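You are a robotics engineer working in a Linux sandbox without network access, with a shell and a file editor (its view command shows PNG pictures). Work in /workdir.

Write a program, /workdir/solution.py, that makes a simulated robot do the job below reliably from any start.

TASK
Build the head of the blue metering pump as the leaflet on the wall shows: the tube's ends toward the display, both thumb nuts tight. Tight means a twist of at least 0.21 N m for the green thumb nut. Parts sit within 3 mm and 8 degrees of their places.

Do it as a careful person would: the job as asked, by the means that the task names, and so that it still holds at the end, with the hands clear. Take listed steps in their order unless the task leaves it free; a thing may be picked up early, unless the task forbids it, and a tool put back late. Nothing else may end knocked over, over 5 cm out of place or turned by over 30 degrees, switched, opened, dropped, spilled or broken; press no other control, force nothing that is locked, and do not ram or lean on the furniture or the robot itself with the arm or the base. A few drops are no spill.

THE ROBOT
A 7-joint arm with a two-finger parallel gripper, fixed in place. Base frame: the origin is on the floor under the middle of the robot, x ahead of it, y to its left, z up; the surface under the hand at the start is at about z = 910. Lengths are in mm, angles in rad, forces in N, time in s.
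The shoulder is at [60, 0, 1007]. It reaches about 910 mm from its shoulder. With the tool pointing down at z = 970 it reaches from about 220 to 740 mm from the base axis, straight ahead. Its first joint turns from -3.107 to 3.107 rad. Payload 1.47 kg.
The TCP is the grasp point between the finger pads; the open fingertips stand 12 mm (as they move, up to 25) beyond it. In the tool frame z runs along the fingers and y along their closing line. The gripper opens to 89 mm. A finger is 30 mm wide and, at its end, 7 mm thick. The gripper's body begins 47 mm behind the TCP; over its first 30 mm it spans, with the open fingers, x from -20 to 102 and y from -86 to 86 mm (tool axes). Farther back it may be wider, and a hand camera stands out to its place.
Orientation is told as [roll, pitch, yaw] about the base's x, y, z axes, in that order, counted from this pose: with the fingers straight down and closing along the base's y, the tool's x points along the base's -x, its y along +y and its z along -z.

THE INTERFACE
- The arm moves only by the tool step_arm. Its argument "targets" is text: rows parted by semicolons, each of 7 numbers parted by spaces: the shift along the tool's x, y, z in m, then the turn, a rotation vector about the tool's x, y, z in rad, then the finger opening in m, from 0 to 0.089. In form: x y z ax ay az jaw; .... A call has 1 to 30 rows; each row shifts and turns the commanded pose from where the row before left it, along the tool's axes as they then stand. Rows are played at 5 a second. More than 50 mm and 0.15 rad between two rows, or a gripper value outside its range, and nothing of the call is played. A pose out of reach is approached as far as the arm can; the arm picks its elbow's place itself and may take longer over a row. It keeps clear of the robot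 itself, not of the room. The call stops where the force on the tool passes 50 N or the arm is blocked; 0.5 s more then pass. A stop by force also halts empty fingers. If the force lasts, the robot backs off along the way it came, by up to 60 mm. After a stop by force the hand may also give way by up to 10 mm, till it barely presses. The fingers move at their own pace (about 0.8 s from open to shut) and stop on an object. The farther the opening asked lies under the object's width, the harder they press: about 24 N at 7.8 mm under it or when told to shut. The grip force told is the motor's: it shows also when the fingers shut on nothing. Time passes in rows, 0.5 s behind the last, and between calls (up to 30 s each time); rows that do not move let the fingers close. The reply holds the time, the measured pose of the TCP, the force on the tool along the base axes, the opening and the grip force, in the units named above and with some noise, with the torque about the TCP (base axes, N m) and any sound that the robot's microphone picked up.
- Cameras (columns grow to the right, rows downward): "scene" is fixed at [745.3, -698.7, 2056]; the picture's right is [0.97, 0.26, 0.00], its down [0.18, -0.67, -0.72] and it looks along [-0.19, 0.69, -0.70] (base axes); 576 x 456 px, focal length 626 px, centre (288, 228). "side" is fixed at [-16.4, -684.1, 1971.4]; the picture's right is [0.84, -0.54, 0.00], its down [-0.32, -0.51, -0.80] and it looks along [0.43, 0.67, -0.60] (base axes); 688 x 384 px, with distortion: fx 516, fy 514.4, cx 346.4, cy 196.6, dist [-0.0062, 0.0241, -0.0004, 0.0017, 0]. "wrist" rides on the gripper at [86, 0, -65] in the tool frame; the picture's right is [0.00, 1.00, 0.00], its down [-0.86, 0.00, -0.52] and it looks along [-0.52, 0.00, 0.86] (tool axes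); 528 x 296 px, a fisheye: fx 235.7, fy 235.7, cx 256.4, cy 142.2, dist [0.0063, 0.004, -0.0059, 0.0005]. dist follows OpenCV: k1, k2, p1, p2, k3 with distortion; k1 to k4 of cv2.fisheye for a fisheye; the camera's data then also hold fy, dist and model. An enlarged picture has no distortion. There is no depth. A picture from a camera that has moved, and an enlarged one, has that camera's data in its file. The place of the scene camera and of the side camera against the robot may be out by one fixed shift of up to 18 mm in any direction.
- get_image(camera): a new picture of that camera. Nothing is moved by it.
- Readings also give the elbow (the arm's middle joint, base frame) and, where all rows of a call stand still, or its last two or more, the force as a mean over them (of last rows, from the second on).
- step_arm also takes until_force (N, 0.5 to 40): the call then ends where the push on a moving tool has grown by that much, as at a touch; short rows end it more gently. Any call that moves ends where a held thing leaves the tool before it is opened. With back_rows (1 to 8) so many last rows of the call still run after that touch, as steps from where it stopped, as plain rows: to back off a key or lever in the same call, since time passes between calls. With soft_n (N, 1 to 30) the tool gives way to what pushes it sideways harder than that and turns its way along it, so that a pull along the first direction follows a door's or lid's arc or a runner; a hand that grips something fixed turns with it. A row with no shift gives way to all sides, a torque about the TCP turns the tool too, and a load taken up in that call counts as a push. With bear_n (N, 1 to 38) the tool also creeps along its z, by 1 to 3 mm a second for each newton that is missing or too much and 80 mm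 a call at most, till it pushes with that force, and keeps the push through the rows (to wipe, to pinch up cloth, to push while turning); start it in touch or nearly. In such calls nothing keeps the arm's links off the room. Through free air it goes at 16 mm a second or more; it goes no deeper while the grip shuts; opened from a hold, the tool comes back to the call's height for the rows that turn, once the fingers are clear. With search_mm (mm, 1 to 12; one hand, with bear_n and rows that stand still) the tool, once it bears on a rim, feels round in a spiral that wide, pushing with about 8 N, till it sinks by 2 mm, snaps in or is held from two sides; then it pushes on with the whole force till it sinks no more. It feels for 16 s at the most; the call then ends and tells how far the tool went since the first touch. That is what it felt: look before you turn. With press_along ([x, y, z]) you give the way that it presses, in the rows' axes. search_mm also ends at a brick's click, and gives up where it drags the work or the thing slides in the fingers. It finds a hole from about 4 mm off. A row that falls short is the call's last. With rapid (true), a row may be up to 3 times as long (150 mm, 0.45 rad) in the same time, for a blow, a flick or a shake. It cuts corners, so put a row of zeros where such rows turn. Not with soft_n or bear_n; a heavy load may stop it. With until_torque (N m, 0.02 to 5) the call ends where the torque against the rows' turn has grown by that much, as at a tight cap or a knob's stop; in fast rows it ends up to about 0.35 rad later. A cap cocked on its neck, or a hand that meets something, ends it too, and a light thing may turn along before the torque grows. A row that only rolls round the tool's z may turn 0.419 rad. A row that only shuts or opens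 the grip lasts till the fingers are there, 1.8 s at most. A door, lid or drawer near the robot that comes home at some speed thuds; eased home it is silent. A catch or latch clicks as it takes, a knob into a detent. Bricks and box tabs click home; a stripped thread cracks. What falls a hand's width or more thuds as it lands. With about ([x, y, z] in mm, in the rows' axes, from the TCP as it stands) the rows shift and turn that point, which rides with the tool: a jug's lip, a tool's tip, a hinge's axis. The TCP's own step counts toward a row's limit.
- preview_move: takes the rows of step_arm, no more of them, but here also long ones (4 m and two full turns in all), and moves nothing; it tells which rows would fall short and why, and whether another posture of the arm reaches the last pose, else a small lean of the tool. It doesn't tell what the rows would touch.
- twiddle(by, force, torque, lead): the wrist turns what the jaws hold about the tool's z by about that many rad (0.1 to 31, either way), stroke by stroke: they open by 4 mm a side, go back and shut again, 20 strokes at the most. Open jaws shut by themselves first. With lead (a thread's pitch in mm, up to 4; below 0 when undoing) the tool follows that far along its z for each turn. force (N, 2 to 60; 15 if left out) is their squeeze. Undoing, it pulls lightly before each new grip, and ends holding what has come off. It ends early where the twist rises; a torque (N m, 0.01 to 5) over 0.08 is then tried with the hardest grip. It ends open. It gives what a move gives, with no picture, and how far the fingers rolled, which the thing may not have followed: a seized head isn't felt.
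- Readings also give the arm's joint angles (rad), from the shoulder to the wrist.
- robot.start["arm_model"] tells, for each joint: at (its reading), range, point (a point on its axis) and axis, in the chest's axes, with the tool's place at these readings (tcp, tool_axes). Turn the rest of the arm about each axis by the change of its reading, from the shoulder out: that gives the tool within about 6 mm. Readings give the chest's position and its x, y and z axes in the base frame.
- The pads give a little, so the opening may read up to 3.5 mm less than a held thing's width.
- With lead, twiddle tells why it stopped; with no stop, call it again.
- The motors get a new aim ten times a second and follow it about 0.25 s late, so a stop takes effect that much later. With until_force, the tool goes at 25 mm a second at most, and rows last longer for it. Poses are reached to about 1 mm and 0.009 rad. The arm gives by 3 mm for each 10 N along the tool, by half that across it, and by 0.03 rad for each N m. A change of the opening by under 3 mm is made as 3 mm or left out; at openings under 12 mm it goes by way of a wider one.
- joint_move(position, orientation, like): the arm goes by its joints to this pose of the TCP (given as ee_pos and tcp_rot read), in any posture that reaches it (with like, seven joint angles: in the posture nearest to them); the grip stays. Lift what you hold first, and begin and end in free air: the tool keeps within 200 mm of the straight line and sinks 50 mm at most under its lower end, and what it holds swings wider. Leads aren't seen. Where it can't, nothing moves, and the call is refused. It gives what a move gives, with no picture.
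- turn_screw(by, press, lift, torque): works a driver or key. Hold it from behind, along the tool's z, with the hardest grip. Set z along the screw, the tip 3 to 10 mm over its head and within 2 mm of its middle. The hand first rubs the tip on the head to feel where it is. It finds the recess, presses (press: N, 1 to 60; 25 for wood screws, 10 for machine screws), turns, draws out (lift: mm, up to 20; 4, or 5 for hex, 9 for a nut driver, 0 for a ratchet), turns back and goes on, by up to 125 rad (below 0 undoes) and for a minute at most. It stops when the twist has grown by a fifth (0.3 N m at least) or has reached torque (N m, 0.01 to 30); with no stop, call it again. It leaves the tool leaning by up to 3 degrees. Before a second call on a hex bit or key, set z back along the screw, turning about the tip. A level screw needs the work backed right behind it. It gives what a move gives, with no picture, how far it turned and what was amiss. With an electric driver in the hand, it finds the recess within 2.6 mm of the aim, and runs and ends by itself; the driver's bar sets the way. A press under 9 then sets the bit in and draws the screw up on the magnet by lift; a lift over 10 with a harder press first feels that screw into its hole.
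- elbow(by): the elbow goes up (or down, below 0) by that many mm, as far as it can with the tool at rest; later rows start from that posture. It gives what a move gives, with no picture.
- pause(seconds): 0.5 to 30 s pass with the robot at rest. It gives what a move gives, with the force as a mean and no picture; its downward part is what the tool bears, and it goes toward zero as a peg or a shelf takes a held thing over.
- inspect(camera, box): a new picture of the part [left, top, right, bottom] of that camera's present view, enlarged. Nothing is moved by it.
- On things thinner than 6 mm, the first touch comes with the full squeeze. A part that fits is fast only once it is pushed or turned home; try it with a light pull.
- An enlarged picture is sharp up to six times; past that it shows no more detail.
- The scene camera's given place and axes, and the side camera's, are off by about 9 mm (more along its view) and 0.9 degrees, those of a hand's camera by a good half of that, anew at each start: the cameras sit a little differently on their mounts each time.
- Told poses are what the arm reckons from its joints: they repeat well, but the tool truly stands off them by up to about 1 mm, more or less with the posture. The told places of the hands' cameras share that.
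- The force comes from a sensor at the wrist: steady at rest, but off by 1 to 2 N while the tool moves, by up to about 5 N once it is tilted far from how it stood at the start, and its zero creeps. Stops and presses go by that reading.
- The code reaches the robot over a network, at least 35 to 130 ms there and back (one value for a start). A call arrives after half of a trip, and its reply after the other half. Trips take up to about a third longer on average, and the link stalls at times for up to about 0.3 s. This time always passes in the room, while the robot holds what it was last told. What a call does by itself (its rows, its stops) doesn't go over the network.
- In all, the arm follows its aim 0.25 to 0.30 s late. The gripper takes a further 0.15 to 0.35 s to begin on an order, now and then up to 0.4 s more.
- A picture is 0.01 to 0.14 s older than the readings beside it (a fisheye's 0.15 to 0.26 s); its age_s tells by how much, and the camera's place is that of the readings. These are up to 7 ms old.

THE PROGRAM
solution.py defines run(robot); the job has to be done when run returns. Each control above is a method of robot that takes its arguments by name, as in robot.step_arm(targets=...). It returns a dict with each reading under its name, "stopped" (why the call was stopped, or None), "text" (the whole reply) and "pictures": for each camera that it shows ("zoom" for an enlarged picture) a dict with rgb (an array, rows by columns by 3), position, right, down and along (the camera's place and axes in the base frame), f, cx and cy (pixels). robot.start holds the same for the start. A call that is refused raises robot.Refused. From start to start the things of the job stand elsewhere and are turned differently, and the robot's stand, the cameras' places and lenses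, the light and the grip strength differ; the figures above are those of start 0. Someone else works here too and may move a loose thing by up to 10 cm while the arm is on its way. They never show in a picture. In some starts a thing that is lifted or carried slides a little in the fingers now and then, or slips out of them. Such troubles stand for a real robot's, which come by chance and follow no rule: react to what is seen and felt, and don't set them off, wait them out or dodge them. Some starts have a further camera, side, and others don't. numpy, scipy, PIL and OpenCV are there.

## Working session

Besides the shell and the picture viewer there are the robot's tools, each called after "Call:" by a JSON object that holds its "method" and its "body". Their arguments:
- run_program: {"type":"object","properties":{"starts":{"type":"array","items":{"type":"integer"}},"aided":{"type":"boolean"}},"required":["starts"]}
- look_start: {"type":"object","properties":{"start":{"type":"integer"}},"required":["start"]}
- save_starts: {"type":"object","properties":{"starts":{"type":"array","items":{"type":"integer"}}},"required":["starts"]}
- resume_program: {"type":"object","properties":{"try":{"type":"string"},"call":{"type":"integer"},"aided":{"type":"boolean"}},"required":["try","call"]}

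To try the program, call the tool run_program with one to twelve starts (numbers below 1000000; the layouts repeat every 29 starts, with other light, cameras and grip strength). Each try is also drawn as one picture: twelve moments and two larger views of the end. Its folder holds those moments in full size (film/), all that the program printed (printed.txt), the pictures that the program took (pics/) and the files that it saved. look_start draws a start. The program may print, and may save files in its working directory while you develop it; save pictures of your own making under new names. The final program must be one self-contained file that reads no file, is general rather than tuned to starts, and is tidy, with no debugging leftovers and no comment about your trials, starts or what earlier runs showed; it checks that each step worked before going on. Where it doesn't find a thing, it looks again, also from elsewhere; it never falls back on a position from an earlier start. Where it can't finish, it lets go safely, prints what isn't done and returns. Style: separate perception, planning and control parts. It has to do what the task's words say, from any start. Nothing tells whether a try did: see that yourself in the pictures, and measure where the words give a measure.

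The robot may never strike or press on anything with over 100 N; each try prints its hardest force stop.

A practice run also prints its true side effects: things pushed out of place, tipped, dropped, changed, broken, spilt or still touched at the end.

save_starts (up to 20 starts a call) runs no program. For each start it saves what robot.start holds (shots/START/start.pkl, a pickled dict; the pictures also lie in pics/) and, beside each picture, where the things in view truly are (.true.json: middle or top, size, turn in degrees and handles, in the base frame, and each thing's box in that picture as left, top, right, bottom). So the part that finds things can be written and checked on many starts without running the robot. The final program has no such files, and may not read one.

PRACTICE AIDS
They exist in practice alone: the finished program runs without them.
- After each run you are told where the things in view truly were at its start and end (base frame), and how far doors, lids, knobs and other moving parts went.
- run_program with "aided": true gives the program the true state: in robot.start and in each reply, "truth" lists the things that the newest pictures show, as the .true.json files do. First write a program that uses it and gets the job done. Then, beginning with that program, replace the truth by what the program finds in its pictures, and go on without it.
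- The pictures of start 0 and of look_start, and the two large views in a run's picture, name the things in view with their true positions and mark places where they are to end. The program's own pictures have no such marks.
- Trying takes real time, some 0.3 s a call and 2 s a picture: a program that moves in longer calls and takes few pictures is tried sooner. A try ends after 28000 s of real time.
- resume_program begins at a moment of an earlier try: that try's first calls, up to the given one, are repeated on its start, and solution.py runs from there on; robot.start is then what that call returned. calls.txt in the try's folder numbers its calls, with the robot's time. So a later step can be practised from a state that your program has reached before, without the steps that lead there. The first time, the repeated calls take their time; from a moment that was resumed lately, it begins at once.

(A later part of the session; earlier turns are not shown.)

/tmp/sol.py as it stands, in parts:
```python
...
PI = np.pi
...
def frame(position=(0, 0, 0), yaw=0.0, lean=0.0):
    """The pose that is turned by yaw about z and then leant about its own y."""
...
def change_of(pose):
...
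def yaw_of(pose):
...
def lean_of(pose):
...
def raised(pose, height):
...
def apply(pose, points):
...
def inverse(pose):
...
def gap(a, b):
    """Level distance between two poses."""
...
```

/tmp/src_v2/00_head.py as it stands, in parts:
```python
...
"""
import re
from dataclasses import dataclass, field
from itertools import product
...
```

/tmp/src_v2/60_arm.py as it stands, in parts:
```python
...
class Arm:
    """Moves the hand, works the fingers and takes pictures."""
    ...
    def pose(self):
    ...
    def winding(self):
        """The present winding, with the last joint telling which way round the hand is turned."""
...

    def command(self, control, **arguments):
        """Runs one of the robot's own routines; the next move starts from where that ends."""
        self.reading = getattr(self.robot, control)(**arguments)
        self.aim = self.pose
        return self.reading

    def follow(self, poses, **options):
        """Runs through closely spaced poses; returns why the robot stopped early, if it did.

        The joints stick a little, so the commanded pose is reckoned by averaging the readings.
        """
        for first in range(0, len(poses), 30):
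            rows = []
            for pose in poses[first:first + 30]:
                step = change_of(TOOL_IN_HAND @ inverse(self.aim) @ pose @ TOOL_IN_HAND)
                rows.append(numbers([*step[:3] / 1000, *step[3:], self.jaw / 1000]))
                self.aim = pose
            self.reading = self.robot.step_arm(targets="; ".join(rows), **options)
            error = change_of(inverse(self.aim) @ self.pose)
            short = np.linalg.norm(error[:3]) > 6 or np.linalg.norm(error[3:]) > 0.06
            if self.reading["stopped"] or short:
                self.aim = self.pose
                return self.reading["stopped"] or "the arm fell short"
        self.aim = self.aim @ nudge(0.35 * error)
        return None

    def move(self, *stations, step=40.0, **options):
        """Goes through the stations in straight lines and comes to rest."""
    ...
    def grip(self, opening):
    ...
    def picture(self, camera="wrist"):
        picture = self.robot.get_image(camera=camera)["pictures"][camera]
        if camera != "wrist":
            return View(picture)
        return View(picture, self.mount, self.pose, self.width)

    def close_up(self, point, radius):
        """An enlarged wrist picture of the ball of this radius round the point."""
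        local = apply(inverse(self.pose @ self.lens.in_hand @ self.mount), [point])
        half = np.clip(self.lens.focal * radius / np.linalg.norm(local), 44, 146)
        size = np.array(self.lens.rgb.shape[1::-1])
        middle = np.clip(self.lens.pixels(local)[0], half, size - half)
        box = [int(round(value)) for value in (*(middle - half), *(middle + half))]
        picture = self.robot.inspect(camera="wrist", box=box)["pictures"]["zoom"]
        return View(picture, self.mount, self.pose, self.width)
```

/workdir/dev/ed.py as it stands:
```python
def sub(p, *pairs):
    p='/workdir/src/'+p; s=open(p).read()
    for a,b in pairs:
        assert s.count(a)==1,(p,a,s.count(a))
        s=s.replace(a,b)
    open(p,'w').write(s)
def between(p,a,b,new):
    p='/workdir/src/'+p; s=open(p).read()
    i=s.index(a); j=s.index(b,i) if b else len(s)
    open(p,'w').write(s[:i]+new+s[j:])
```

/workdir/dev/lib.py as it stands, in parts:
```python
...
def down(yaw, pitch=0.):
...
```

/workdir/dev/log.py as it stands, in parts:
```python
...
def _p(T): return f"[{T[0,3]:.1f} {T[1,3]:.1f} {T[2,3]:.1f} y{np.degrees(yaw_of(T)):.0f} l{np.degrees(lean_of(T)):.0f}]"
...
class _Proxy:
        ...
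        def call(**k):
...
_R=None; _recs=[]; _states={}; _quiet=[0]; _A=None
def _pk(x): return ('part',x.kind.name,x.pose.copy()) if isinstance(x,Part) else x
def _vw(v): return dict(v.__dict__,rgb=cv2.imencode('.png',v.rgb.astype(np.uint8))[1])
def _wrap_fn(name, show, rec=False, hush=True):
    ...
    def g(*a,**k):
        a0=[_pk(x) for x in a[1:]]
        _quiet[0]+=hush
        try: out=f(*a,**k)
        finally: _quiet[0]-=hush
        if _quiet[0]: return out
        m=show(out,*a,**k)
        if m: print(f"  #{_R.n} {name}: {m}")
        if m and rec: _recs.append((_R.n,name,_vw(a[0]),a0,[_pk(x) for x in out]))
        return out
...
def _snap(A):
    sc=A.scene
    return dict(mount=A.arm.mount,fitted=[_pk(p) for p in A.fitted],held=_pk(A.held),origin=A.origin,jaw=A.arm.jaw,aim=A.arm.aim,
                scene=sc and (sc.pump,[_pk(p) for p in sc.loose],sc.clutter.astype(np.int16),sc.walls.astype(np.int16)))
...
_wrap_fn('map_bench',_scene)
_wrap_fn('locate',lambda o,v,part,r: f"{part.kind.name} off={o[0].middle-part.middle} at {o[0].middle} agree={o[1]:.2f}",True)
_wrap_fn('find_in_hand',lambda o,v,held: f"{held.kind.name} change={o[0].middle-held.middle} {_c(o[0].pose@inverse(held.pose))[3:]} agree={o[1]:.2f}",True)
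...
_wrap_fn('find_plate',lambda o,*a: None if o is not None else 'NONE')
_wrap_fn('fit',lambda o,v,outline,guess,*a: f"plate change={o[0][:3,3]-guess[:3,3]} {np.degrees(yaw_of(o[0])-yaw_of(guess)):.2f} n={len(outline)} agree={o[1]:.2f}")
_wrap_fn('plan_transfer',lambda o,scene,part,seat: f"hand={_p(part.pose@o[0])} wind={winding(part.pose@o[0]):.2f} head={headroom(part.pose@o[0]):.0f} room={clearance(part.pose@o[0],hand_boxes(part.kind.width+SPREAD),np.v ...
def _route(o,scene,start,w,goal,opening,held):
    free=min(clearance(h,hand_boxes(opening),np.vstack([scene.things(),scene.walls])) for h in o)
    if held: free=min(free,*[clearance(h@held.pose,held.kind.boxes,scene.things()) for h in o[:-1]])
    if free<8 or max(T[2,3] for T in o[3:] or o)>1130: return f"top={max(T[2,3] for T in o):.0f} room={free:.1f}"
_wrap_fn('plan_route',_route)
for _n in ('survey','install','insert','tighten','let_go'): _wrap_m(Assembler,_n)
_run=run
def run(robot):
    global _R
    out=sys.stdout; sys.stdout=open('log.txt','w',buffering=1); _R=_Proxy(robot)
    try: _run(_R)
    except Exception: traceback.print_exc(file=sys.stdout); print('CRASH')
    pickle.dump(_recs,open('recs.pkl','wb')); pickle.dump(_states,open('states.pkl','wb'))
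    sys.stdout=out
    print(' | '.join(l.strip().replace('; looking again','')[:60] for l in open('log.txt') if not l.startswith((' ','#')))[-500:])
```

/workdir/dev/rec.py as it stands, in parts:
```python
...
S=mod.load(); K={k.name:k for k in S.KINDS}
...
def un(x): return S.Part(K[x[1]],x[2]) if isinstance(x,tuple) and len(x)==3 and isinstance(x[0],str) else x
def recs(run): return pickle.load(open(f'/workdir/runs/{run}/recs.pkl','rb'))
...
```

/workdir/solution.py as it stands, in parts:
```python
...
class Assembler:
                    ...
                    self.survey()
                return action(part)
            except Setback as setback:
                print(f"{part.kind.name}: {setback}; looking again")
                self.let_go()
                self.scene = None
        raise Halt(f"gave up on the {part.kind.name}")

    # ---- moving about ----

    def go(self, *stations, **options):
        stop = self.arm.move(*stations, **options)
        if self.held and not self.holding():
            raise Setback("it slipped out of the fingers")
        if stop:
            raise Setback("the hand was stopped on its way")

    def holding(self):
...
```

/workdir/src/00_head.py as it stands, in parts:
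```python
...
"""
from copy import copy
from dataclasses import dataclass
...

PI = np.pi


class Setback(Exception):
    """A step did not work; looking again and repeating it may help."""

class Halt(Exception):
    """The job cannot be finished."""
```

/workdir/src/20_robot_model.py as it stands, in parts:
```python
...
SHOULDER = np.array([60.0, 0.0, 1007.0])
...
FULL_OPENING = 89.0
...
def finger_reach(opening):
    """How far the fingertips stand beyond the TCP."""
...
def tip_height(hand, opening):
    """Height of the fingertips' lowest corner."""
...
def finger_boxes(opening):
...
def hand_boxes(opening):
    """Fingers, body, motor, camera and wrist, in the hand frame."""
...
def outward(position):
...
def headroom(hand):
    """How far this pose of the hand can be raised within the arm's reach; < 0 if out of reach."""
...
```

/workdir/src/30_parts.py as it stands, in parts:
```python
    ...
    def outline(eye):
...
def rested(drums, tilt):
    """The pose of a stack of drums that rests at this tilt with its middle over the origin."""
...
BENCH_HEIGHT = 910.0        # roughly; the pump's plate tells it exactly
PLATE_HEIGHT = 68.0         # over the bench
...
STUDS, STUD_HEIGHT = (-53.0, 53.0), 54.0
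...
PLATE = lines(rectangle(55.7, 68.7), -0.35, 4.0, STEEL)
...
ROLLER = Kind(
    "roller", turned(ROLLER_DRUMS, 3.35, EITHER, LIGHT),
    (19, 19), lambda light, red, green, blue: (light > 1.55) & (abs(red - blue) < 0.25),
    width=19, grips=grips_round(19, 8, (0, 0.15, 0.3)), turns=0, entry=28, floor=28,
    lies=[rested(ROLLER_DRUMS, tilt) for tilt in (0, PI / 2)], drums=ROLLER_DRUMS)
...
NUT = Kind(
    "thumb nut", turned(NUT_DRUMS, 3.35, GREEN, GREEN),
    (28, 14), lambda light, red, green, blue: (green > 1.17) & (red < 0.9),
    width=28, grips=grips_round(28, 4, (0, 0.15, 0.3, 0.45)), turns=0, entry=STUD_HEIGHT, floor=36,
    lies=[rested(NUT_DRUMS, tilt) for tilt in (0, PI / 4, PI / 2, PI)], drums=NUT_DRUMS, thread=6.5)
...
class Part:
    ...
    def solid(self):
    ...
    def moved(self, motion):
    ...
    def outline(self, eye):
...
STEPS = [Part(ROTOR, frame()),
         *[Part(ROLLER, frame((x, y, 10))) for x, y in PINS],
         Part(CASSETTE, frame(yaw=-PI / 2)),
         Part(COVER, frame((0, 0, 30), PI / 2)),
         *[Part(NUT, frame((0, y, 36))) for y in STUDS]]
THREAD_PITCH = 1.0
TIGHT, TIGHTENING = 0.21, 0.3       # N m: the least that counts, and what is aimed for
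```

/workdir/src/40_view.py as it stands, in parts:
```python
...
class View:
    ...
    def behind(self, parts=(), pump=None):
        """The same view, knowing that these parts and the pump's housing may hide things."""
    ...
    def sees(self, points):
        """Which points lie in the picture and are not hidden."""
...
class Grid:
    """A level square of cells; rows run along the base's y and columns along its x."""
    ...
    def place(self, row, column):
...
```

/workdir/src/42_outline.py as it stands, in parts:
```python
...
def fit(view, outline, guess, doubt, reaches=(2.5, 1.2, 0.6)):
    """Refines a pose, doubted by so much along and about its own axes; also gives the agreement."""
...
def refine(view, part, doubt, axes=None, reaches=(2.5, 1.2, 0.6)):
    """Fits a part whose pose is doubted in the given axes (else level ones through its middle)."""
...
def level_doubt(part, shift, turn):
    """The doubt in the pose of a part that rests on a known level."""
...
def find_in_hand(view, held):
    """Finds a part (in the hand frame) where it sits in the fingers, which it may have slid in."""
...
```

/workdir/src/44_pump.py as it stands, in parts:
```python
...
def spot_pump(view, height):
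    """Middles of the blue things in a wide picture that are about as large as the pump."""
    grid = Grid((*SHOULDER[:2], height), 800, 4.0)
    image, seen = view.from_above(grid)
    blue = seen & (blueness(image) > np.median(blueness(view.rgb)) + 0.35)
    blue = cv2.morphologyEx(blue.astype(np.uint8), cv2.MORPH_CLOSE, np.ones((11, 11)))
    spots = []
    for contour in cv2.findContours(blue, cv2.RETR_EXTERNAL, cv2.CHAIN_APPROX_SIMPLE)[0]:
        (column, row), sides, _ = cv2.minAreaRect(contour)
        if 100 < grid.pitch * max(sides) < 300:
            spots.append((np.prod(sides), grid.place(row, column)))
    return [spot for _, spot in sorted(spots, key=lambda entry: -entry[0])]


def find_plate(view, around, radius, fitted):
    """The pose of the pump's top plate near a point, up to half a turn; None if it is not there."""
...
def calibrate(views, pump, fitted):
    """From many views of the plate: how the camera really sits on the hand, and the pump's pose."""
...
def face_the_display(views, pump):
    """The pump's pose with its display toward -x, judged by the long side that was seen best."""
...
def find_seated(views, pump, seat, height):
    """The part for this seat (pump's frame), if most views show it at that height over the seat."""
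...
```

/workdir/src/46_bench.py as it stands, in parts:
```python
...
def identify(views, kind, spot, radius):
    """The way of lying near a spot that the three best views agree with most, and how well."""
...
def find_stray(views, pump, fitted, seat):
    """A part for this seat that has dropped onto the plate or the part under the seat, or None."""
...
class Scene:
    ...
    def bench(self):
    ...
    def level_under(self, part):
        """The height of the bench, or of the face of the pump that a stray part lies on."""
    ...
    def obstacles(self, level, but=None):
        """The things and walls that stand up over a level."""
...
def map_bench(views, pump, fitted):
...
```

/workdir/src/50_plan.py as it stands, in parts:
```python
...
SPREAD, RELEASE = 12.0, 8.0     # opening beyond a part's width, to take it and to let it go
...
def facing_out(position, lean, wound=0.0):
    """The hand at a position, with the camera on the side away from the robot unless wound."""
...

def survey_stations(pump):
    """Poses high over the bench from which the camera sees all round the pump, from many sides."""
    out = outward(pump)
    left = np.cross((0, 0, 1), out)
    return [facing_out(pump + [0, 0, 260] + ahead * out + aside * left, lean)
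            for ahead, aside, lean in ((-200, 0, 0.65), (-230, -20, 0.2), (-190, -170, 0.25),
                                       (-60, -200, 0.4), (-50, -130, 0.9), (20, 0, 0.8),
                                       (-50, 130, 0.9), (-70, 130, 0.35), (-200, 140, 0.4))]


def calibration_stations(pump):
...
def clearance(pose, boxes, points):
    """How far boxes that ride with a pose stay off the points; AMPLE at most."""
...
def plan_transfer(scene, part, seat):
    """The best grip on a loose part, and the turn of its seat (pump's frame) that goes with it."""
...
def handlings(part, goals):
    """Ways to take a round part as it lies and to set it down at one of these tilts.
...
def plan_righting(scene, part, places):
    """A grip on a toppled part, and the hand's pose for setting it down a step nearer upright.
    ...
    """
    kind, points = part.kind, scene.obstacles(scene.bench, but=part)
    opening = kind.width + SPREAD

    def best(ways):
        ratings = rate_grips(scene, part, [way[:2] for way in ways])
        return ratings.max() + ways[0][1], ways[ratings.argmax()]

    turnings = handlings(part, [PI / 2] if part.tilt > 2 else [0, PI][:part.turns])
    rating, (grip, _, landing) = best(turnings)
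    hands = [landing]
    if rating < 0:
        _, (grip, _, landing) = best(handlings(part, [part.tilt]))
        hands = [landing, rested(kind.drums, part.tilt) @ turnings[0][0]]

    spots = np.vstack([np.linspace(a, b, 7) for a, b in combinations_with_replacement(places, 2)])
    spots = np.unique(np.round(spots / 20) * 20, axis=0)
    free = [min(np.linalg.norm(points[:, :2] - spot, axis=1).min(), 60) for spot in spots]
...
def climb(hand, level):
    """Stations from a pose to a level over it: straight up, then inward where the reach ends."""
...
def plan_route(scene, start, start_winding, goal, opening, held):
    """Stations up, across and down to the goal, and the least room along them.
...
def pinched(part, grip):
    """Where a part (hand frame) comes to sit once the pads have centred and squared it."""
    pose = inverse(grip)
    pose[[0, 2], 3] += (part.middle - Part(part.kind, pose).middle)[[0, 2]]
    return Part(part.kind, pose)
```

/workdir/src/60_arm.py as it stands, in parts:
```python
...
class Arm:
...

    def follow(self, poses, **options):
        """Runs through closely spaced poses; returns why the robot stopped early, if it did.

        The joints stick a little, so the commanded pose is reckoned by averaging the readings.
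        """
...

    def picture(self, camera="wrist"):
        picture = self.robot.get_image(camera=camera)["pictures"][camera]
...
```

```bash
cd /workdir/dev; python3 - <<'E'
from ed import *
sub('50_plan.py',
('''    pose[[0, 2], 3] += (part.middle - Part(part.kind, pose).middle)[[0, 2]]
''','''    pose[[0, 2], 3] += apply(part.pose, grip[:3, 3])[[0, 2]]
'''),
('''    turnings = handlings(part, [PI / 2] if part.tilt > 2 else [0, PI][:part.turns])
''','''    standing = [0, PI] if len(kind.drums) == 1 else [0]
    turnings = handlings(part, [PI / 2] if part.tilt > 2 else standing)
'''))
sub('60_arm.py',
('''    def command(self, control, **arguments):
        """Runs one of the robot's own routines; the next move starts from where that ends."""
        self.reading = getattr(self.robot, control)(**arguments)
        self.aim = self.pose
        return self.reading
''','''    def call(self, control, **arguments):
        try:
            return getattr(self.robot, control)(**arguments)
        except self.robot.Refused as refusal:
            self.aim = self.pose
            raise Setback(f"the robot refused {control}: {refusal}") from refusal

    def twiddle(self, torque):
        """Screws down what is between the fingers; tells the turn made and why it ended early."""
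        self.reading = self.call("twiddle", by=25, lead=THREAD_PITCH, torque=torque)
        self.aim, self.jaw = self.pose, self.width
        return self.reading["stopped"]
'''),
('self.robot.step_arm(targets=','self.call("step_arm", targets='),
('self.robot.get_image(camera=camera)','self.call("get_image", camera=camera)'),
('self.robot.inspect(camera="wrist"','self.call("inspect", camera="wrist"'))
E
grep -h "twid" ../runs/023_start*/log.txt | cut -c1-170 | sed 's/\[.*\] w=/ /; s/F=\[.*\]//' | awk '{ $1="";$2=""; print}' | sort | uniq -c | sort -rn | head -30; grep -h "STOP" ../runs/023_start*/log.txt | grep -v "twid\|soft_n" | cut -c1-175 | head -70
```

```text
      4   twid STOP=None 41.2 fingers rolled: 15.708
      3   twid STOP=None 41.7 fingers rolled: 18.326
      3   twid STOP=None 41.7 fingers rolled: 15.708
      2   twid STOP=the twist at the wrist rose to the torque asked for 41.2 fingers rolled: 3.176
      2   twid STOP=None 42.0 fingers rolled: 18.326
      2   twid STOP=None 41.6 fingers rolled: 15.708
      2   twid STOP=None 41.1 fingers rolled: 15.708
      1   twid STOP=the twist at the wrist rose to the torque asked for 42.3 fingers rolled: 3.648
      1   twid STOP=the twist at the wrist rose to the torque asked for 42.3 fingers rolled: 3.578
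      1   twid STOP=the twist at the wrist rose to the torque asked for 42.0 fingers rolled: 4.049
      1   twid STOP=the twist at the wrist rose to the torque asked for 41.7 fingers rolled: 3.613
      1   twid STOP=the twist at the wrist rose to the torque asked for 41.7 fingers rolled: 3.595
      1   twid STOP=the twist at the wrist rose to the torque asked for 41.7 fingers rolled: 3.578
      1   twid STOP=the twist at the wrist rose to the torque asked for 41.7 fingers rolled: 3.176
      1   twid STOP=the twist at the wrist rose to the torque asked for 41.3 fingers rolled: 8.081
      1   twid STOP=the twist at the wrist rose to the torque asked for 41.3 fingers rolled: 3.613
      1   twid STOP=the twist at the wrist rose to the torque asked for 41.3 fingers rolled: 13.02
      1   twid STOP=the twist at the wrist rose to the torque asked for 41.2 fingers rolled: 4.067
      1   twid STOP=the twist at the wrist rose to the torque asked for 41.2 fingers rolled: 3.718
      1   twid STOP=the twist at the wrist rose to the torque asked for 41.2 fingers rolled: 3.613
      1   twid STOP=the twist at the wrist rose to the torque asked for 41.2 fingers rolled: 3.578
      1   twid STOP=the twist at the wrist rose to the torque asked for 41.1 fingers rolled: 3.613
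      1   twid STOP=the twist at the wrist rose to the torque asked for 41.1 fingers rolled: 3.578
      1   twid STOP=None 42.3 fingers rolled: 15.708
      1   twid STOP=None 42.1 fingers rolled: 18.326
      1   twid STOP=None 42.0 fingers rolled: 19.199
      1   twid STOP=None 42.0 fingers rolled: 18.5
      1   twid STOP=None 42.0 fingers rolled: 15.708
      1   twid STOP=None 41.7 fingers rolled: 12.217
      1   twid STOP=None 41.6 fingers rolled: 19.024
  #280 t=420.1 step until_force=5 STOP=stopped in row 8: the force on the tool changed by as much as was aske  [388.4, 411.4, 1059.5] w=27.7 F=[-0.2, -0.1, 0.0]
  #281 t=438.1 step bear_n=6 search_mm=3 STOP=None  [387.7, 411.2, 1049.0] w=27.3 F=[2.8, -10.9, 1.1]
  #130 t=204.3 step until_force=5 STOP=stopped in row 16: the force on the tool changed by as much as was ask  [461.6, 106.3, 1043.2] w=33.9 F=[-0.4, -0.6, 0.5]
  #131 t=211.1 step bear_n=6 search_mm=3 STOP=stopped in row 2: it sank and bears again, or is held from two sides  [460.2, 106.4, 1013.6] w=33.9 F=[-0.4, -0.5, 0.4]
  #216 t=340.8 step until_force=5 STOP=stopped in row 16: the force on the tool changed by as much as was ask  [510.0, 285.0, 1045.9] w=33.9 F=[-0.3, -0.4, 0.0]
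  #217 t=346.4 step bear_n=6 search_mm=3 STOP=stopped in row 2: it sank and bears again, or is held from two sides  [509.4, 284.2, 1016.1] w=33.9 F=[0.0, 0.1, 0.0]
  #251 t=403.1 step until_force=5 STOP=stopped in row 12: the force on the tool changed by as much as was ask  [515.1, 167.9, 1049.9] w=27.6 F=[0.5, 0.1, 0.5]
  #273 t=598.5 step until_force=5 STOP=stopped in row 12: the force on the tool changed by as much as was ask  [515.1, 273.6, 1050.4] w=27.6 F=[0.0, 0.0, 0.6]
  #93 t=149.2 step  STOP=stopped in row 9: the held thing left the tool  [421.5, 83.1, 1023.1] w=8.4 F=[-0.2, -0.1, 0.4]
  #131 t=208.4 step  STOP=stopped in row 25: the force on the tool passed its limit at 50 N (the  [507.6, -55.0, 1002.9] w=44.5 F=[0.0, 0.1, 0.4]
  #208 t=329.2 step  STOP=stopped in row 20: the force on the tool passed its limit at 50 N (the  [472.7, -82.6, 997.9] w=31.2 F=[-0.4, -0.3, 0.1]
  #246 t=388.9 step  STOP=stopped in row 20: the force on the tool passed its limit at 50 N (the  [471.7, -81.0, 997.7] w=30.4 F=[-0.8, 0.4, 1.4]
  #132 t=218.8 step until_force=5 STOP=stopped in row 16: the force on the tool changed by as much as was ask  [285.1, 506.7, 1044.0] w=34.1 F=[-0.4, -0.2, 0.1]
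  #133 t=223.8 step bear_n=6 search_mm=3 STOP=stopped in row 2: it sank and bears again, or is held from two sides  [285.0, 507.5, 1014.3] w=34.1 F=[0.2, -0.4, 0.2]
  #167 t=278.0 step until_force=5 STOP=stopped in row 12: the force on the tool changed by as much as was ask  [281.3, 518.4, 1049.3] w=27.6 F=[0.0, 0.3, 0.4]
  #133 t=210.3 step until_force=5 STOP=stopped in row 17: the force on the tool changed by as much as was ask  [511.4, 205.1, 1039.3] w=34.0 F=[0.2, -0.2, 0.6]
  #134 t=216.7 step bear_n=6 search_mm=3 STOP=stopped in row 2: it sank and bears again, or is held from two sides  [511.1, 205.4, 1039.4] w=34.0 F=[0.6, -0.1, 0.4]
  #136 t=219.5 step until_force=5 STOP=stopped in row 5: the force on the tool changed by as much as was aske  [511.0, 205.4, 1039.4] w=34.0 F=[0.5, 0.1, 0.4]
  #137 t=224.5 step bear_n=6 search_mm=3 STOP=stopped in row 2: it sank and bears again, or is held from two sides  [510.4, 205.4, 1033.0] w=34.0 F=[0.1, 0.6, -0.8]
  #172 t=279.3 step until_force=5 STOP=stopped in row 12: the force on the tool changed by as much as was ask  [512.5, 215.5, 1050.3] w=27.6 F=[0.4, 0.0, 0.6]
  #233 t=525.0 step until_force=5 STOP=stopped in row 12: the force on the tool changed by as much as was ask  [516.7, 322.9, 1048.7] w=27.6 F=[-0.2, 0.0, 0.5]
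  #208 t=330.1 step until_force=5 STOP=stopped in row 12: the force on the tool changed by as much as was ask  [465.8, 167.1, 1047.4] w=27.3 F=[0.5, 0.3, 0.4]
  #269 t=591.2 step until_force=5 STOP=stopped in row 12: the force on the tool changed by as much as was ask  [465.6, 273.1, 1047.8] w=27.6 F=[0.2, 0.4, 0.4]
  #163 t=270.2 step until_force=5 STOP=stopped in row 12: the force on the tool changed by as much as was ask  [514.5, 216.7, 1049.1] w=26.9 F=[-0.2, 0.3, 0.2]
  #132 t=207.8 step until_force=5 STOP=stopped in row 18: the force on the tool changed by as much as was ask  [510.2, 106.2, 1038.5] w=34.0 F=[-0.1, -0.1, 0.7]
  #133 t=214.9 step bear_n=6 search_mm=3 STOP=stopped in row 2: it sank and bears again, or is held from two sides  [510.4, 107.3, 1014.2] w=34.0 F=[-0.2, 1.3, 0.3]
  #168 t=270.5 step until_force=5 STOP=stopped in row 11: the force on the tool changed by as much as was ask  [501.6, 112.8, 1059.8] w=27.6 F=[1.1, -1.1, -1.8]
  #169 t=275.1 step bear_n=6 search_mm=3 STOP=stopped in row 2: it sank and bears again, or is held from two sides  [509.0, 114.0, 1058.0] w=27.6 F=[1.1, -1.1, -1.5]
  #171 t=278.2 step until_force=5 STOP=stopped in row 5: the force on the tool changed by as much as was aske  [509.0, 114.0, 1058.0] w=27.6 F=[0.6, -1.0, -1.4]
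  #172 t=282.4 step bear_n=6 search_mm=3 STOP=stopped in row 2: it sank and bears again, or is held from two sides  [526.5, 118.1, 1042.3] w=27.6 F=[1.0, -1.1, -1.1]
  #227 t=361.8 step until_force=5 STOP=stopped in row 12: the force on the tool changed by as much as was ask  [515.1, 116.3, 1053.5] w=27.6 F=[-0.5, 0.0, 0.2]
  #228 t=371.0 step bear_n=6 search_mm=3 STOP=stopped in row 2: it sank and bears again, or is held from two sides  [514.6, 116.4, 1049.3] w=27.6 F=[-0.1, 0.2, 0.0]
  #281 t=450.3 step until_force=5 STOP=stopped in row 12: the force on the tool changed by as much as was ask  [516.1, 217.0, 1048.6] w=28.1 F=[1.2, 0.1, 0.2]
  #303 t=641.9 step until_force=5 STOP=stopped in row 12: the force on the tool changed by as much as was ask  [515.9, 323.0, 1049.2] w=26.7 F=[1.8, 0.4, 0.2]
  #130 t=196.9 step until_force=5 STOP=stopped in row 16: the force on the tool changed by as much as was ask  [510.8, 233.5, 1044.3] w=34.0 F=[-0.6, -0.3, 0.2]
  #131 t=202.4 step bear_n=6 search_mm=3 STOP=stopped in row 2: it sank and bears again, or is held from two sides  [510.6, 233.1, 1014.4] w=34.0 F=[0.4, 0.2, 0.9]
  #165 t=253.7 step until_force=5 STOP=stopped in row 12: the force on the tool changed by as much as was ask  [510.3, 116.7, 1050.8] w=27.2 F=[0.7, 0.0, 0.7]
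  #187 t=445.3 step until_force=5 STOP=stopped in row 12: the force on the tool changed by as much as was ask  [514.7, 222.6, 1049.3] w=26.8 F=[-0.5, 0.5, 0.5]
  #130 t=200.5 step until_force=5 STOP=stopped in row 16: the force on the tool changed by as much as was ask  [509.0, 183.2, 1043.5] w=33.9 F=[-0.2, 0.0, 0.0]
  #131 t=205.9 step bear_n=6 search_mm=3 STOP=stopped in row 2: it sank and bears again, or is held from two sides  [508.8, 183.1, 1013.6] w=33.9 F=[0.1, -0.4, 0.4]
  #323 t=494.0 step until_force=5 STOP=stopped in row 9: the force on the tool changed by as much as was aske  [515.5, 67.2, 1059.0] w=27.7 F=[-0.6, 0.3, -0.4]
  #324 t=499.9 step bear_n=6 search_mm=3 STOP=stopped in row 2: it sank and bears again, or is held from two sides  [514.4, 67.0, 1048.7] w=27.2 F=[-0.2, 0.2, 0.2]
  #348 t=693.7 step until_force=5 STOP=stopped in row 12: the force on the tool changed by as much as was ask  [513.9, 172.5, 1048.8] w=28.0 F=[0.9, 0.8, 0.1]
```

```bash
cd /workdir; grep -rhoi ".\{0,160\}too hard.\{0,200\}" runs/*/printed.txt runs/*/log.txt | sort | uniq -c | sort -rn | head -4 | cut -c1-420; grep -rh -A14 "twist at the wrist rose" runs/01*/printed.txt | head -24 | cut -c1-220
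```

```text
      1 stopped: it turns too hard, or the strokes slip, at about 0.47 N m
```

```bash
cd /workdir; cat > src/70_job.py <<'E'
class Assembler:
    """Carries out the leaflet's steps, checking each one and looking afresh after a setback."""

    def __init__(self, robot):
        self.arm = Arm(robot)
        self.scene = None
        self.overview = []      # the close views of the pump from the last survey, while they hold
        self.places = []        # where parts have been seen lying on the bench
        self.fitted = []        # parts at their seats, in the pump's frame
        self.held = None        # the part in the fingers, in the hand frame
        self.origin = None      # the hand's pose when it took that part

    def build(self):
        """Goes through the steps until all are done or one of them has failed too often."""
        setbacks = 0
        while len(self.fitted) < len(STEPS) and setbacks < PATIENCE:
            step = STEPS[len(self.fitted)]
            try:
                if setbacks:
                    self.let_go()
                if setbacks or self.scene is None:
                    self.survey(setbacks)
                self.install(step)
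                setbacks = 0
            except Setback as setback:
                print(f"{step.kind.name}: {setback}")
                setbacks += 1

    # ---- moving about ----

    def holding(self):
        return abs(self.arm.width - self.held.kind.width) < 3.5

    def go(self, *stations, **options):
        stop = self.arm.move(*stations, **options)
        if self.held and not self.holding():
            raise Setback("it slipped out of the fingers")
        if stop:
            raise Setback("the hand was stopped on its way")

    def travel(self, goal):
        arm = self.arm
        route, room = plan_route(self.scene, arm.aim, arm.winding, goal, arm.width, self.held)
        if room < -2:
            raise Setback("there is no free way for the hand")
        self.go(*route, step=30.0, **({"until_force": 8} if room < 5 else {}))

    def set_down(self, hand):
        """Lets go of the held part with the hand in this pose, or where it touches just before."""
        self.travel(raised(hand, 25))
        self.arm.move(hand, step=3.0, until_force=4)
        self.arm.grip(self.held.kind.width + SPREAD)
        self.held = None

    def let_go(self):
        """Puts back what is held and draws the hand up."""
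        if self.held and self.holding():
            self.set_down(self.origin)
        self.held = None
        self.arm.move(*climb(self.arm.aim, BENCH_HEIGHT + 300))

    # ---- looking round ----

    def pump_spots(self):
        """Where the pump may be: where it just was, then going by one picture after another."""
        height = BENCH_HEIGHT + PLATE_HEIGHT
        if self.scene:
            yield self.scene.pump[:3, 3]
        yield from spot_pump(self.arm.picture("scene"), height)
        for station in lookout_stations():
            self.go(station)
            for camera in ("wrist", "scene"):
                yield from spot_pump(self.arm.picture(camera), height)

    def search_pump(self):
        for spot in self.pump_spots():
            self.go(facing_out(spot + [0, 0, 260] - 130 * outward(spot), 0.6))
            pump = find_plate(self.arm.close_up(spot, 200), spot, 110, self.fitted)
            if pump is not None:
                return pump
        raise Setback("the pump was not found")

    def survey(self, attempt):
        """Finds the pump, the parts and what stands in the way; each attempt looks from elsewhere."""
        arm = self.arm
        arm.jaw = FULL_OPENING
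        pump = self.search_pump()
        wide, close = [], []
        for station in survey_stations(pump[:3, 3], attempt):
            self.go(station)
            wide.append(arm.picture())
            close.append(arm.close_up(pump[:3, 3], 110))
        for station in calibration_stations(pump[:3, 3]):
            self.go(station)
            close.append(arm.close_up(pump[:3, 3], 100))
        arm.mount, pump = calibrate(close, pump, self.fitted)
        for view in wide + close:
            view.mount = arm.mount
        self.scene = map_bench(wide, face_the_display(close, pump), self.fitted)
        self.places += [part.middle[:2] for part in self.scene.loose if not attempt or not self.places]
        self.overview = close

    def look_at(self, part, margin):
        return self.arm.close_up(part.middle, part.kind.radius + margin).behind(pump=self.scene.pump)

    def check_seat(self, seat, height):
        seated = find_seated([self.look_at(seat.moved(self.scene.pump), 20)], self.scene.pump,
                             seat, height)
        if seated is None:
            raise Setback("it is not seen at its seat")
        return seated

    # ---- one part ----

    def install(self, step):
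        """Brings a part to its seat, unless the last survey shows that it is there already."""
        kind, overview, self.overview = step.kind, self.overview, []
        seat = step.moved(self.fitted[0].pose) if kind is ROLLER else step
        sights = (find_seated(overview, self.scene.pump, seat, height)
                  for height in np.arange(0, kind.thread + 1, 3))
        seated = next(filter(None, sights), None)
        if seated is None:
            part = self.choose(seat, overview)
            goal = self.take(part, seat)
            if part.tilt > 0.1:
                self.set_down(goal)
                raise Setback("it had toppled, so it was turned first")
            self.insert(Part(kind, goal))
            seated = self.check_seat(seat, kind.thread)
        if kind.thread:
            self.tighten(seat)
            seated = self.check_seat(seat, 0)
        self.fitted.append(seated)

    def choose(self, seat, overview):
        """The loose part to take next; one that has dropped onto the pump comes first."""
        scene, kind = self.scene, seat.kind
        parts = [part for part in scene.loose if part.kind is kind]
        wanted = sum(step.kind is kind for step in STEPS[len(self.fitted):])
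        if overview and kind.drums and len(parts) < wanted:
            stray = find_stray(overview, scene.pump, self.fitted, seat)
            if stray is not None:
                scene.loose.append(stray)
                return stray
        if not parts:
            raise Setback("none was found")
        return min(parts, key=lambda part: (part.tilt > 0.1, gap(part.pose, scene.pump)))

    def take(self, part, seat):
        """Picks up a part. Returns its seat's pose, or for a toppled one where to set it down."""
        arm, scene, kind = self.arm, self.scene, part.kind
        arm.grip(kind.width + SPREAD)
        for _ in range(4):
            grip, goal = (plan_righting(scene, part, self.places) if part.tilt > 0.1
                          else plan_transfer(scene, part, seat.pose))
            hand = part.pose @ grip
            self.travel(raised(hand, min(kind.height + 30, headroom(hand) - 3)))
            spot = frame((*part.middle[:2], scene.level_under(part)), yaw_of(part.pose))
            if kind.turns:
                spot[:2, 3] = part.pose[:2, 3]
            found, agreement = identify([self.look_at(part, 38)], kind, spot, 30)
            if agreement < 0.55:
                raise Setback("it is no longer where it lay")
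            part.pose = found.pose
            if np.abs(change_of(inverse(hand) @ part.pose @ grip) * [1, 1, 1, 60, 60, 60]).max() < 5:
                break
        else:
            raise Setback("it does not lie still")
        hand = part.pose @ grip
        self.go(raised(hand, arm.aim[2, 3] - hand[2, 3] - 4))
        self.go(hand, step=5.0, until_force=6)
        found, agreement = refine(self.look_at(part, 15), part, level_doubt(part, 1.5, 0.01))
        if agreement < 0.45:
            raise Setback("it is not between the fingers")
        arm.grip(kind.width - 10)
        self.origin = arm.pose
        self.held = pinched(found.moved(inverse(arm.pose)), grip)
        scene.loose.remove(part)
        if not self.holding():
            arm.grip(kind.width + SPREAD)
            self.held = None
            raise Setback("the fingers did not close on it")
        return goal

    def line_up(self, seat):
        """Looks at the plate and at the held part; gives the hand's pose with that at its seat."""
        arm, scene = self.arm, self.scene
        parts = [self.held.moved(arm.pose), *[part.moved(scene.pump) for part in self.fitted]]
        view = arm.close_up(apply(scene.pump, (0, 0, 10)), 105).behind(parts)
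        pump, agreement = fit(view, PLATE, scene.pump, (2, 2, 0.3, 1e-3, 1e-3, 0.01))
        if agreement < 0.55:
            raise Setback("the pump is not where it was")
        scene.pump = pump
        self.held, agreement = find_in_hand(self.look_at(parts[0], 18), self.held)
        if agreement < 0.45:
            raise Setback("it is not seen in the fingers")
        return pump @ seat.pose @ inverse(self.held.pose)

    def insert(self, seat):
        """Lowers the held part onto its shaft, pin or studs, and lets go of it there."""
        arm, kind = self.arm, self.held.kind
        entry = kind.entry - seat.pose[2, 3]
        self.travel(raised(self.scene.pump @ seat.pose @ inverse(self.held.pose), entry + 14))
        seated = self.line_up(seat)
        drop = max(self.scene.pump[2, 3] + kind.floor + 1.2 - tip_height(seated, kind.width), 0)
        for height in (7, 5, 3):
            self.go(raised(seated, entry + height))
        goal = max(drop, kind.thread - 2)
        for _ in range(4):
            left = arm.aim[2, 3] - seated[2, 3]
            heights = [*np.arange(left - 1, max(left - 9, goal), -1), *np.arange(left - 9, goal, -4)]
            arm.follow([raised(arm.aim, height - left) for height in (*heights, goal, goal)],
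                       until_force=5)
            if not self.holding():
                raise Setback("it slipped out of the fingers")
            if gap(arm.pose, seated) > 5:
                raise Setback("it has slid off beside its seat")
            if arm.pose[2, 3] - seated[2, 3] < max(drop, kind.thread) + 2.5:
                break
            arm.feel_for_hole()
        else:
            raise Setback("it does not go on")
        arm.grip(kind.width + RELEASE)
        self.held = None
        self.go(raised(arm.aim, seated[2, 3] - arm.aim[2, 3] + STUD_HEIGHT + 18 - seat.pose[2, 3]))

    def tighten(self, nut):
        arm = self.arm
        arm.grip(NUT.width + SPREAD)
        centre = apply(self.scene.pump @ nut.pose, (0, 0, NUT.thread + 4 + finger_reach(NUT.width)))
        hand = facing_out(centre, 0.0)
        self.travel(raised(hand, 35))
        self.go(hand, step=5.0, until_force=6)
        twist = arm.screw_down(TIGHTENING)
        self.go(raised(arm.aim, 30))
        if twist < 1.15 * TIGHT:
            raise Setback("it does not come tight")


def run(robot):
    assembler = Assembler(robot)
    try:
        assembler.build()
    finally:
        assembler.leave()
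E
cd dev; python3 - <<'E'
from ed import *
between('60_arm.py','    def twiddle(','    def follow(','')
sub('60_arm.py',
('''    def picture(self''','''    def feel_for_hole(self):
        """Works the held part into its hole, then eases off what still strains it sideways."""
        self.follow([self.aim] * 2, bear_n=6, search_mm=3)
        self.follow([self.aim] * 4, soft_n=1.5)
        self.aim = self.pose

    def screw_down(self, torque):
        """Turns the nut between the fingers until it is tight; returns the twist that it took."""
        for _ in range(5):
            self.reading = self.call("twiddle", by=25, lead=THREAD_PITCH, torque=torque)
            self.aim, self.jaw, stop = self.pose, self.width, self.reading["stopped"]
            if stop:
                told = re.search(r"about ([\\d.]+) N m", stop)
                return float(told[1]) if told else torque * ("rose to the torque" in stop)
        return 0.0

    def picture(self'''))
sub('00_head.py',('from copy import copy','import re\nfrom copy import copy'),
('''

class Halt(Exception):
    """The job cannot be finished."""
''',''),
('PI = np.pi\n','PI = np.pi\nPATIENCE = 9                # setbacks in a row after which a step is given up\n'))
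sub('50_plan.py',
('''def survey_stations(pump):
    """Poses high over the bench from which the camera sees all round the pump, from many sides."""
    out = outward(pump)
    left = np.cross((0, 0, 1), out)
    return [facing_out(pump + [0, 0, 260] + ahead * out + aside * left, lean)
''','''def lookout_stations():
    """Poses from which the camera sweeps the whole bench."""
    return [facing_out(SHOULDER + apply(frame(yaw=bearing), (320, 0, 240)), 0.7)
            for bearing in (0.0, 0.7, -0.7)]


def survey_stations(pump, attempt):
    """Poses high over the bench from which the camera sees all round the pump, from many sides."""
    out = outward(pump)
    left = np.cross((0, 0, 1), out)
    middle = pump + (0, 0, 260) + apply(frame(yaw=2.4 * attempt), (min(10 * attempt, 25), 0, 0))
    return [facing_out(middle + ahead * out + aside * left, lean)
'''))
sub('44_pump.py',
('''    """Middles of the blue things in a wide picture that are about as large as the pump."""
    grid = Grid((*SHOULDER[:2], height), 800, 4.0)''','''    """Middles of the blue things within reach that are about as large as the pump."""
    grid = Grid((*SHOULDER[:2], height - 18), 800, 4.0)'''),
('''        if 100 < grid.pitch * max(sides) < 300:
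            spots.append((np.prod(sides), grid.place(row, column)))
''','''        spot = grid.place(row, column) + (0, 0, 18)
        if 100 < grid.pitch * max(sides) < 300 and 250 < np.linalg.norm(spot - SHOULDER) < 700:
            spots.append((np.prod(sides), spot))
'''))
sub('70_job.py',
('''    # ---- moving about ----
''','''    def leave(self):
        """Takes the hand clear of the work and reports how far that has come."""
        try:
            self.let_go()
        except Setback as setback:
            print(f"Could not put the part back: {setback}")
            self.arm.grip(FULL_OPENING)
        undone = [step.kind.name for step in STEPS[len(self.fitted):]]
        print(f"Not done: {', '.join(undone)}." if undone else "The pump head is built.")

    # ---- moving about ----
'''))
s=open('log.py').read()
s=s.replace("for _n in ('survey','install','insert','tighten','let_go')","for _n in ('survey','install','insert','tighten','let_go','set_down')")
s=s.replace('''_wrap_fn('locate',lambda o,v,part,r: f"{part.kind.name} off={o[0].middle-part.middle} at {o[0].middle} agree={o[1]:.2f}",True)''',
'''_wrap_fn('identify',lambda o,v,kind,spot,r: f"{kind.name} off={o[0].pose[:2,3]-spot[:2,3]} at {o[0].middle} tilt={np.degrees(o[0].tilt):.0f} agree={o[1]:.2f}",True)
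def _stray(o,views,pump,fitted,seat):
    _recs.append((_R.n,'stray',[_vw(v) for v in views],pump,[_pk(p) for p in fitted]))
    return 'None' if o is None else f"{o.middle} tilt={np.degrees(o.tilt):.0f}"
_wrap_fn('find_stray',_stray)
_wrap_fn('plan_righting',lambda o,scene,part,places: f"hand={_p(part.pose@o[0])} wind={winding(part.pose@o[0]):.2f} room={clearance(part.pose@o[0],hand_boxes(part.kind.width+SPREAD),scene.obstacles(scene.level_under(part),part)):.1f} land={_p(o[1])} wind={winding(o[1]):.2f} room={clearance(o[1],hand_boxes(part.kind.width+SPREAD),scene.obstacles(scene.bench,part)):.1f}")''')
s=s.replace("_recs.append((_R.n,name,_vw(a[0]),a0,","_recs.append((_R.n,name,_vw(a[0][0] if isinstance(a[0],list) else a[0]),[x.name if isinstance(x,Kind) else x for x in a0],")
a=s.index('def _route'); b=s.index("_wrap_fn('plan_route'")
s=s[:a]+'''def _route(o,scene,start,w,goal,opening,held):
    if o[1]<8: return f"top={max(T[2,3] for T in o[0]):.0f} room={o[1]:.1f}"
'''+s[b:]
s=s.replace("n={len(outline)}","n={v.sees(apply(o[0],outline[:,:3])).sum()}")
s=s.replace("jaw=A.arm.jaw,","jaw=A.arm.jaw,places=list(A.places),")
s=s.replace("def run(robot):\n    global _R","def run(robot):\n    global _R")
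open('log.py','w').write(s)
E
cat > t17.py <<'E'
from rec import *
def P(T): return f"[{T[0,3]:.1f} {T[1,3]:.1f} {T[2,3]:.1f} y{np.degrees(S.yaw_of(T)):.0f} l{np.degrees(S.lean_of(T)):.0f}]"
for kind,tilt,goals in ((S.ROLLER,S.PI/2,[0,S.PI]),(S.NUT,S.PI/2,[0]),(S.NUT,S.PI/4,[0]),(S.NUT,S.PI,[S.PI/2]),(S.NUT,S.PI/2,[S.PI/2])):
    part=S.Part(kind,S.rested(kind.drums,tilt)); ws=S.handlings(part,goals)
    print(kind.name,tilt,goals,len(ws))
    seen=set()
    for g,pen,land in ws:
        h=part.pose@g; key=(round(S.lean_of(h),2))
        if key in seen or len(seen)>4: continue
        seen.add(key); q=S.Part(kind,land@S.inverse(g))
        print(f'   pen {pen:.1f} pick',P(h),'land',P(land),f'tilt {np.degrees(q.tilt):.0f} low {q.solid[:,2].min():.1f} tip {S.tip_height(land,kind.width):.1f}')
for run,idx in (('023_start12',1),('023_start6',-1),('023_start12',2)):
    R=[r for r in recs(run) if r[1]=='survey']
    first=R[0]
    def vv(d):
        v=view(d); v.blinds=[(v.hand,[*S.finger_boxes(v.opening), np.array([(-42, -52, 42), (38, 52, 150)])])]; return v
    t=time.time(); sc0=S.map_bench([vv(d) for d in first[2]],first[3],[]); places=[p.middle[:2] for p in sc0.loose]; print(len(places),time.time()-t)
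    r=R[idx]; sc=S.map_bench([vv(d) for d in r[2]],r[3],[un(p) for p in r[4]])
    for p in sc.loose:
        print(run,p.kind.name,p.middle,round(np.degrees(p.tilt)),round(np.degrees(S.yaw_of(p.pose))))
        if p.tilt>0.1:
            t=time.time(); g,land=S.plan_righting(sc,p,places); print('   ',P(p.pose@g),P(land),time.time()-t,S.clearance(p.pose@g,S.hand_boxes(p.kind.width+12),sc.obstacles(sc.bench,p)),S.winding(land))
        elif p.kind is S.ROLLER:
            t=time.time(); g,seat=S.plan_transfer(sc,p,S.frame((0,22,10))); print('   ',P(p.pose@g),time.time()-t,S.clearance(p.pose@g,S.hand_boxes(p.kind.width+12),sc.obstacles(sc.bench,p)))
E
python3 t17.py
```

```text
roller 1.5707963267948966 [0, 3.141592653589793] 60
   pen 8.0 pick [11.0 -0.0 30.8 y180 l-26] land [-20.4 -0.0 27.1 y180 l60] tilt 4 low 6.6 tip 1.5
   pen 8.3 pick [17.9 0.0 27.1 y-0 l60] land [-17.5 0.0 30.9 y-0 l-30] tilt 0 low 5.6 tip 1.5
   pen 9.3 pick [14.6 0.0 28.4 y-0 l54] land [-17.8 0.0 30.9 y-0 l-32] tilt 4 low 7.0 tip 1.5
   pen 10.7 pick [11.2 -0.0 30.9 y180 l-32] land [-21.4 -0.0 27.5 y180 l58] tilt 0 low 8.9 tip 1.5
thumb nut 1.5707963267948966 [0] 39
   pen 4.6 pick [19.0 -0.0 30.7 y180 l-26] land [-15.1 -0.0 28.6 y180 l60] tilt 4 low 7.2 tip 3.1
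   pen 5.2 pick [19.2 -0.0 30.8 y180 l-32] land [-16.6 -0.0 27.5 y180 l58] tilt 0 low 7.9 tip 1.5
   pen 8.3 pick [18.5 0.0 28.4 y-0 l54] land [-12.8 0.0 30.8 y-0 l-32] tilt 4 low 10.0 tip 1.5
   pen 8.8 pick [19.9 0.0 27.1 y-0 l60] land [-12.8 0.0 30.8 y-0 l-30] tilt 0 low 10.6 tip 1.5
thumb nut 0.7853981633974483 [0] 150
   pen 1.9 pick [14.2 0.0 29.6 y-0 l14] land [-2.8 0.0 30.9 y-0 l-31] tilt 0 low 7.6 tip 1.6
   pen 2.2 pick [15.8 -0.0 28.7 y180 l-9] land [-1.0 -0.0 31.3 y180 l36] tilt 0 low 7.6 tip 2.1
   pen 2.2 pick [14.6 0.0 30.3 y-0 l20] land [-3.0 0.0 31.7 y-0 l-25] tilt 0 low 7.6 tip 2.5
   pen 2.5 pick [14.2 -0.0 29.6 y180 l-14] land [-2.8 -0.0 30.9 y180 l31] tilt 0 low 7.6 tip 1.6
   pen 2.5 pick [13.0 0.0 30.7 y-0 l26] land [-4.4 0.0 30.8 y-0 l-19] tilt 0 low 7.6 tip 2.0
thumb nut 3.141592653589793 [1.5707963267948966] 96
   pen 11.6 pick [13.9 0.0 27.1 y-0 l60] land [-19.1 0.0 30.8 y-0 l-30] tilt 90 low 2.9 tip 1.5
   pen 12.1 pick [12.5 0.0 28.4 y-0 l54] land [-19.4 0.0 30.8 y-0 l-32] tilt 94 low 2.4 tip 1.5
   pen 19.5 pick [3.2 -0.0 30.8 y180 l-32] land [-22.8 -0.0 27.5 y-180 l58] tilt 90 low 10.3 tip 1.5
   pen 20.3 pick [1.0 -0.0 30.7 y180 l-26] land [-22.6 -0.0 27.1 y180 l60] tilt 94 low 10.0 tip 1.5
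thumb nut 1.5707963267948966 [1.5707963267948966] 150
   pen 1.6 pick [-5.3 0.0 27.4 y180 l3] land [-5.3 0.0 27.4 y180 l3] tilt 90 low 0.2 tip 1.5
   pen 1.7 pick [-7.8 0.0 28.7 y180 l9] land [-7.8 0.0 28.7 y180 l9] tilt 90 low 0.2 tip 1.5
   pen 1.9 pick [-10.2 0.0 29.6 y180 l14] land [-10.2 0.0 29.6 y180 l14] tilt 90 low 0.2 tip 1.5
   pen 2.0 pick [-4.7 -0.0 27.4 y180 l-3] land [-4.7 -0.0 27.4 y180 l-3] tilt 90 low 0.2 tip 1.5
   pen 2.2 pick [-4.2 -0.0 28.7 y180 l-9] land [-4.2 -0.0 28.7 y180 l-9] tilt 90 low 0.2 tip 1.5
9 10.628946304321289
023_start12 roller [423.7   74.71 919.89] 90 3
    [411.0 74.0 940.7 y-177 l20] [380.0 27.3 940.7 y-90 l20] 2.2777631282806396 11.15443930602858 1.485613317883323
023_start12 roller [506.31 -60.87 919.36] 0 0
    [506.3 -60.9 943.7 y180 l0] 0.38722681999206543 15.0
023_start12 cassette [492.52 364.93 925.35] 0 77
023_start12 cover [611.44 307.8  931.73] 0 -82
023_start12 thumb nut [692.28 170.26 918.34] 0 0
023_start12 thumb nut [652.55  63.69 918.35] 0 0
9 10.319727182388306
023_start6 thumb nut [689.6  101.31 923.97] 90 -6
    [674.7 102.8 940.4 y174 l26] [465.0 340.0 940.4 y180 l26] 3.9385321140289307 -2.1642776678250186 -0.6983229633374157
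9 10.333920001983643
023_start12 roller [423.53  76.03 919.63] 90 -90
    [423.6 87.0 940.9 y-90 l-26] [579.6 160.0 937.2 y180 l60] 1.9842092990875244 15.0 -0.2987283502380089
023_start12 roller [476.35 -80.16 919.09] 0 0
    [468.6 -82.2 943.4 y15 l-0] 0.5827710628509521 0.7739811927040705
023_start12 cassette [492.63 364.6  925.01] 0 77
023_start12 cover [611.05 307.19 931.47] 0 -82
023_start12 thumb nut [691.51 169.58 918.05] 0 0
023_start12 thumb nut [652.2   63.49 918.04] 0 0
```

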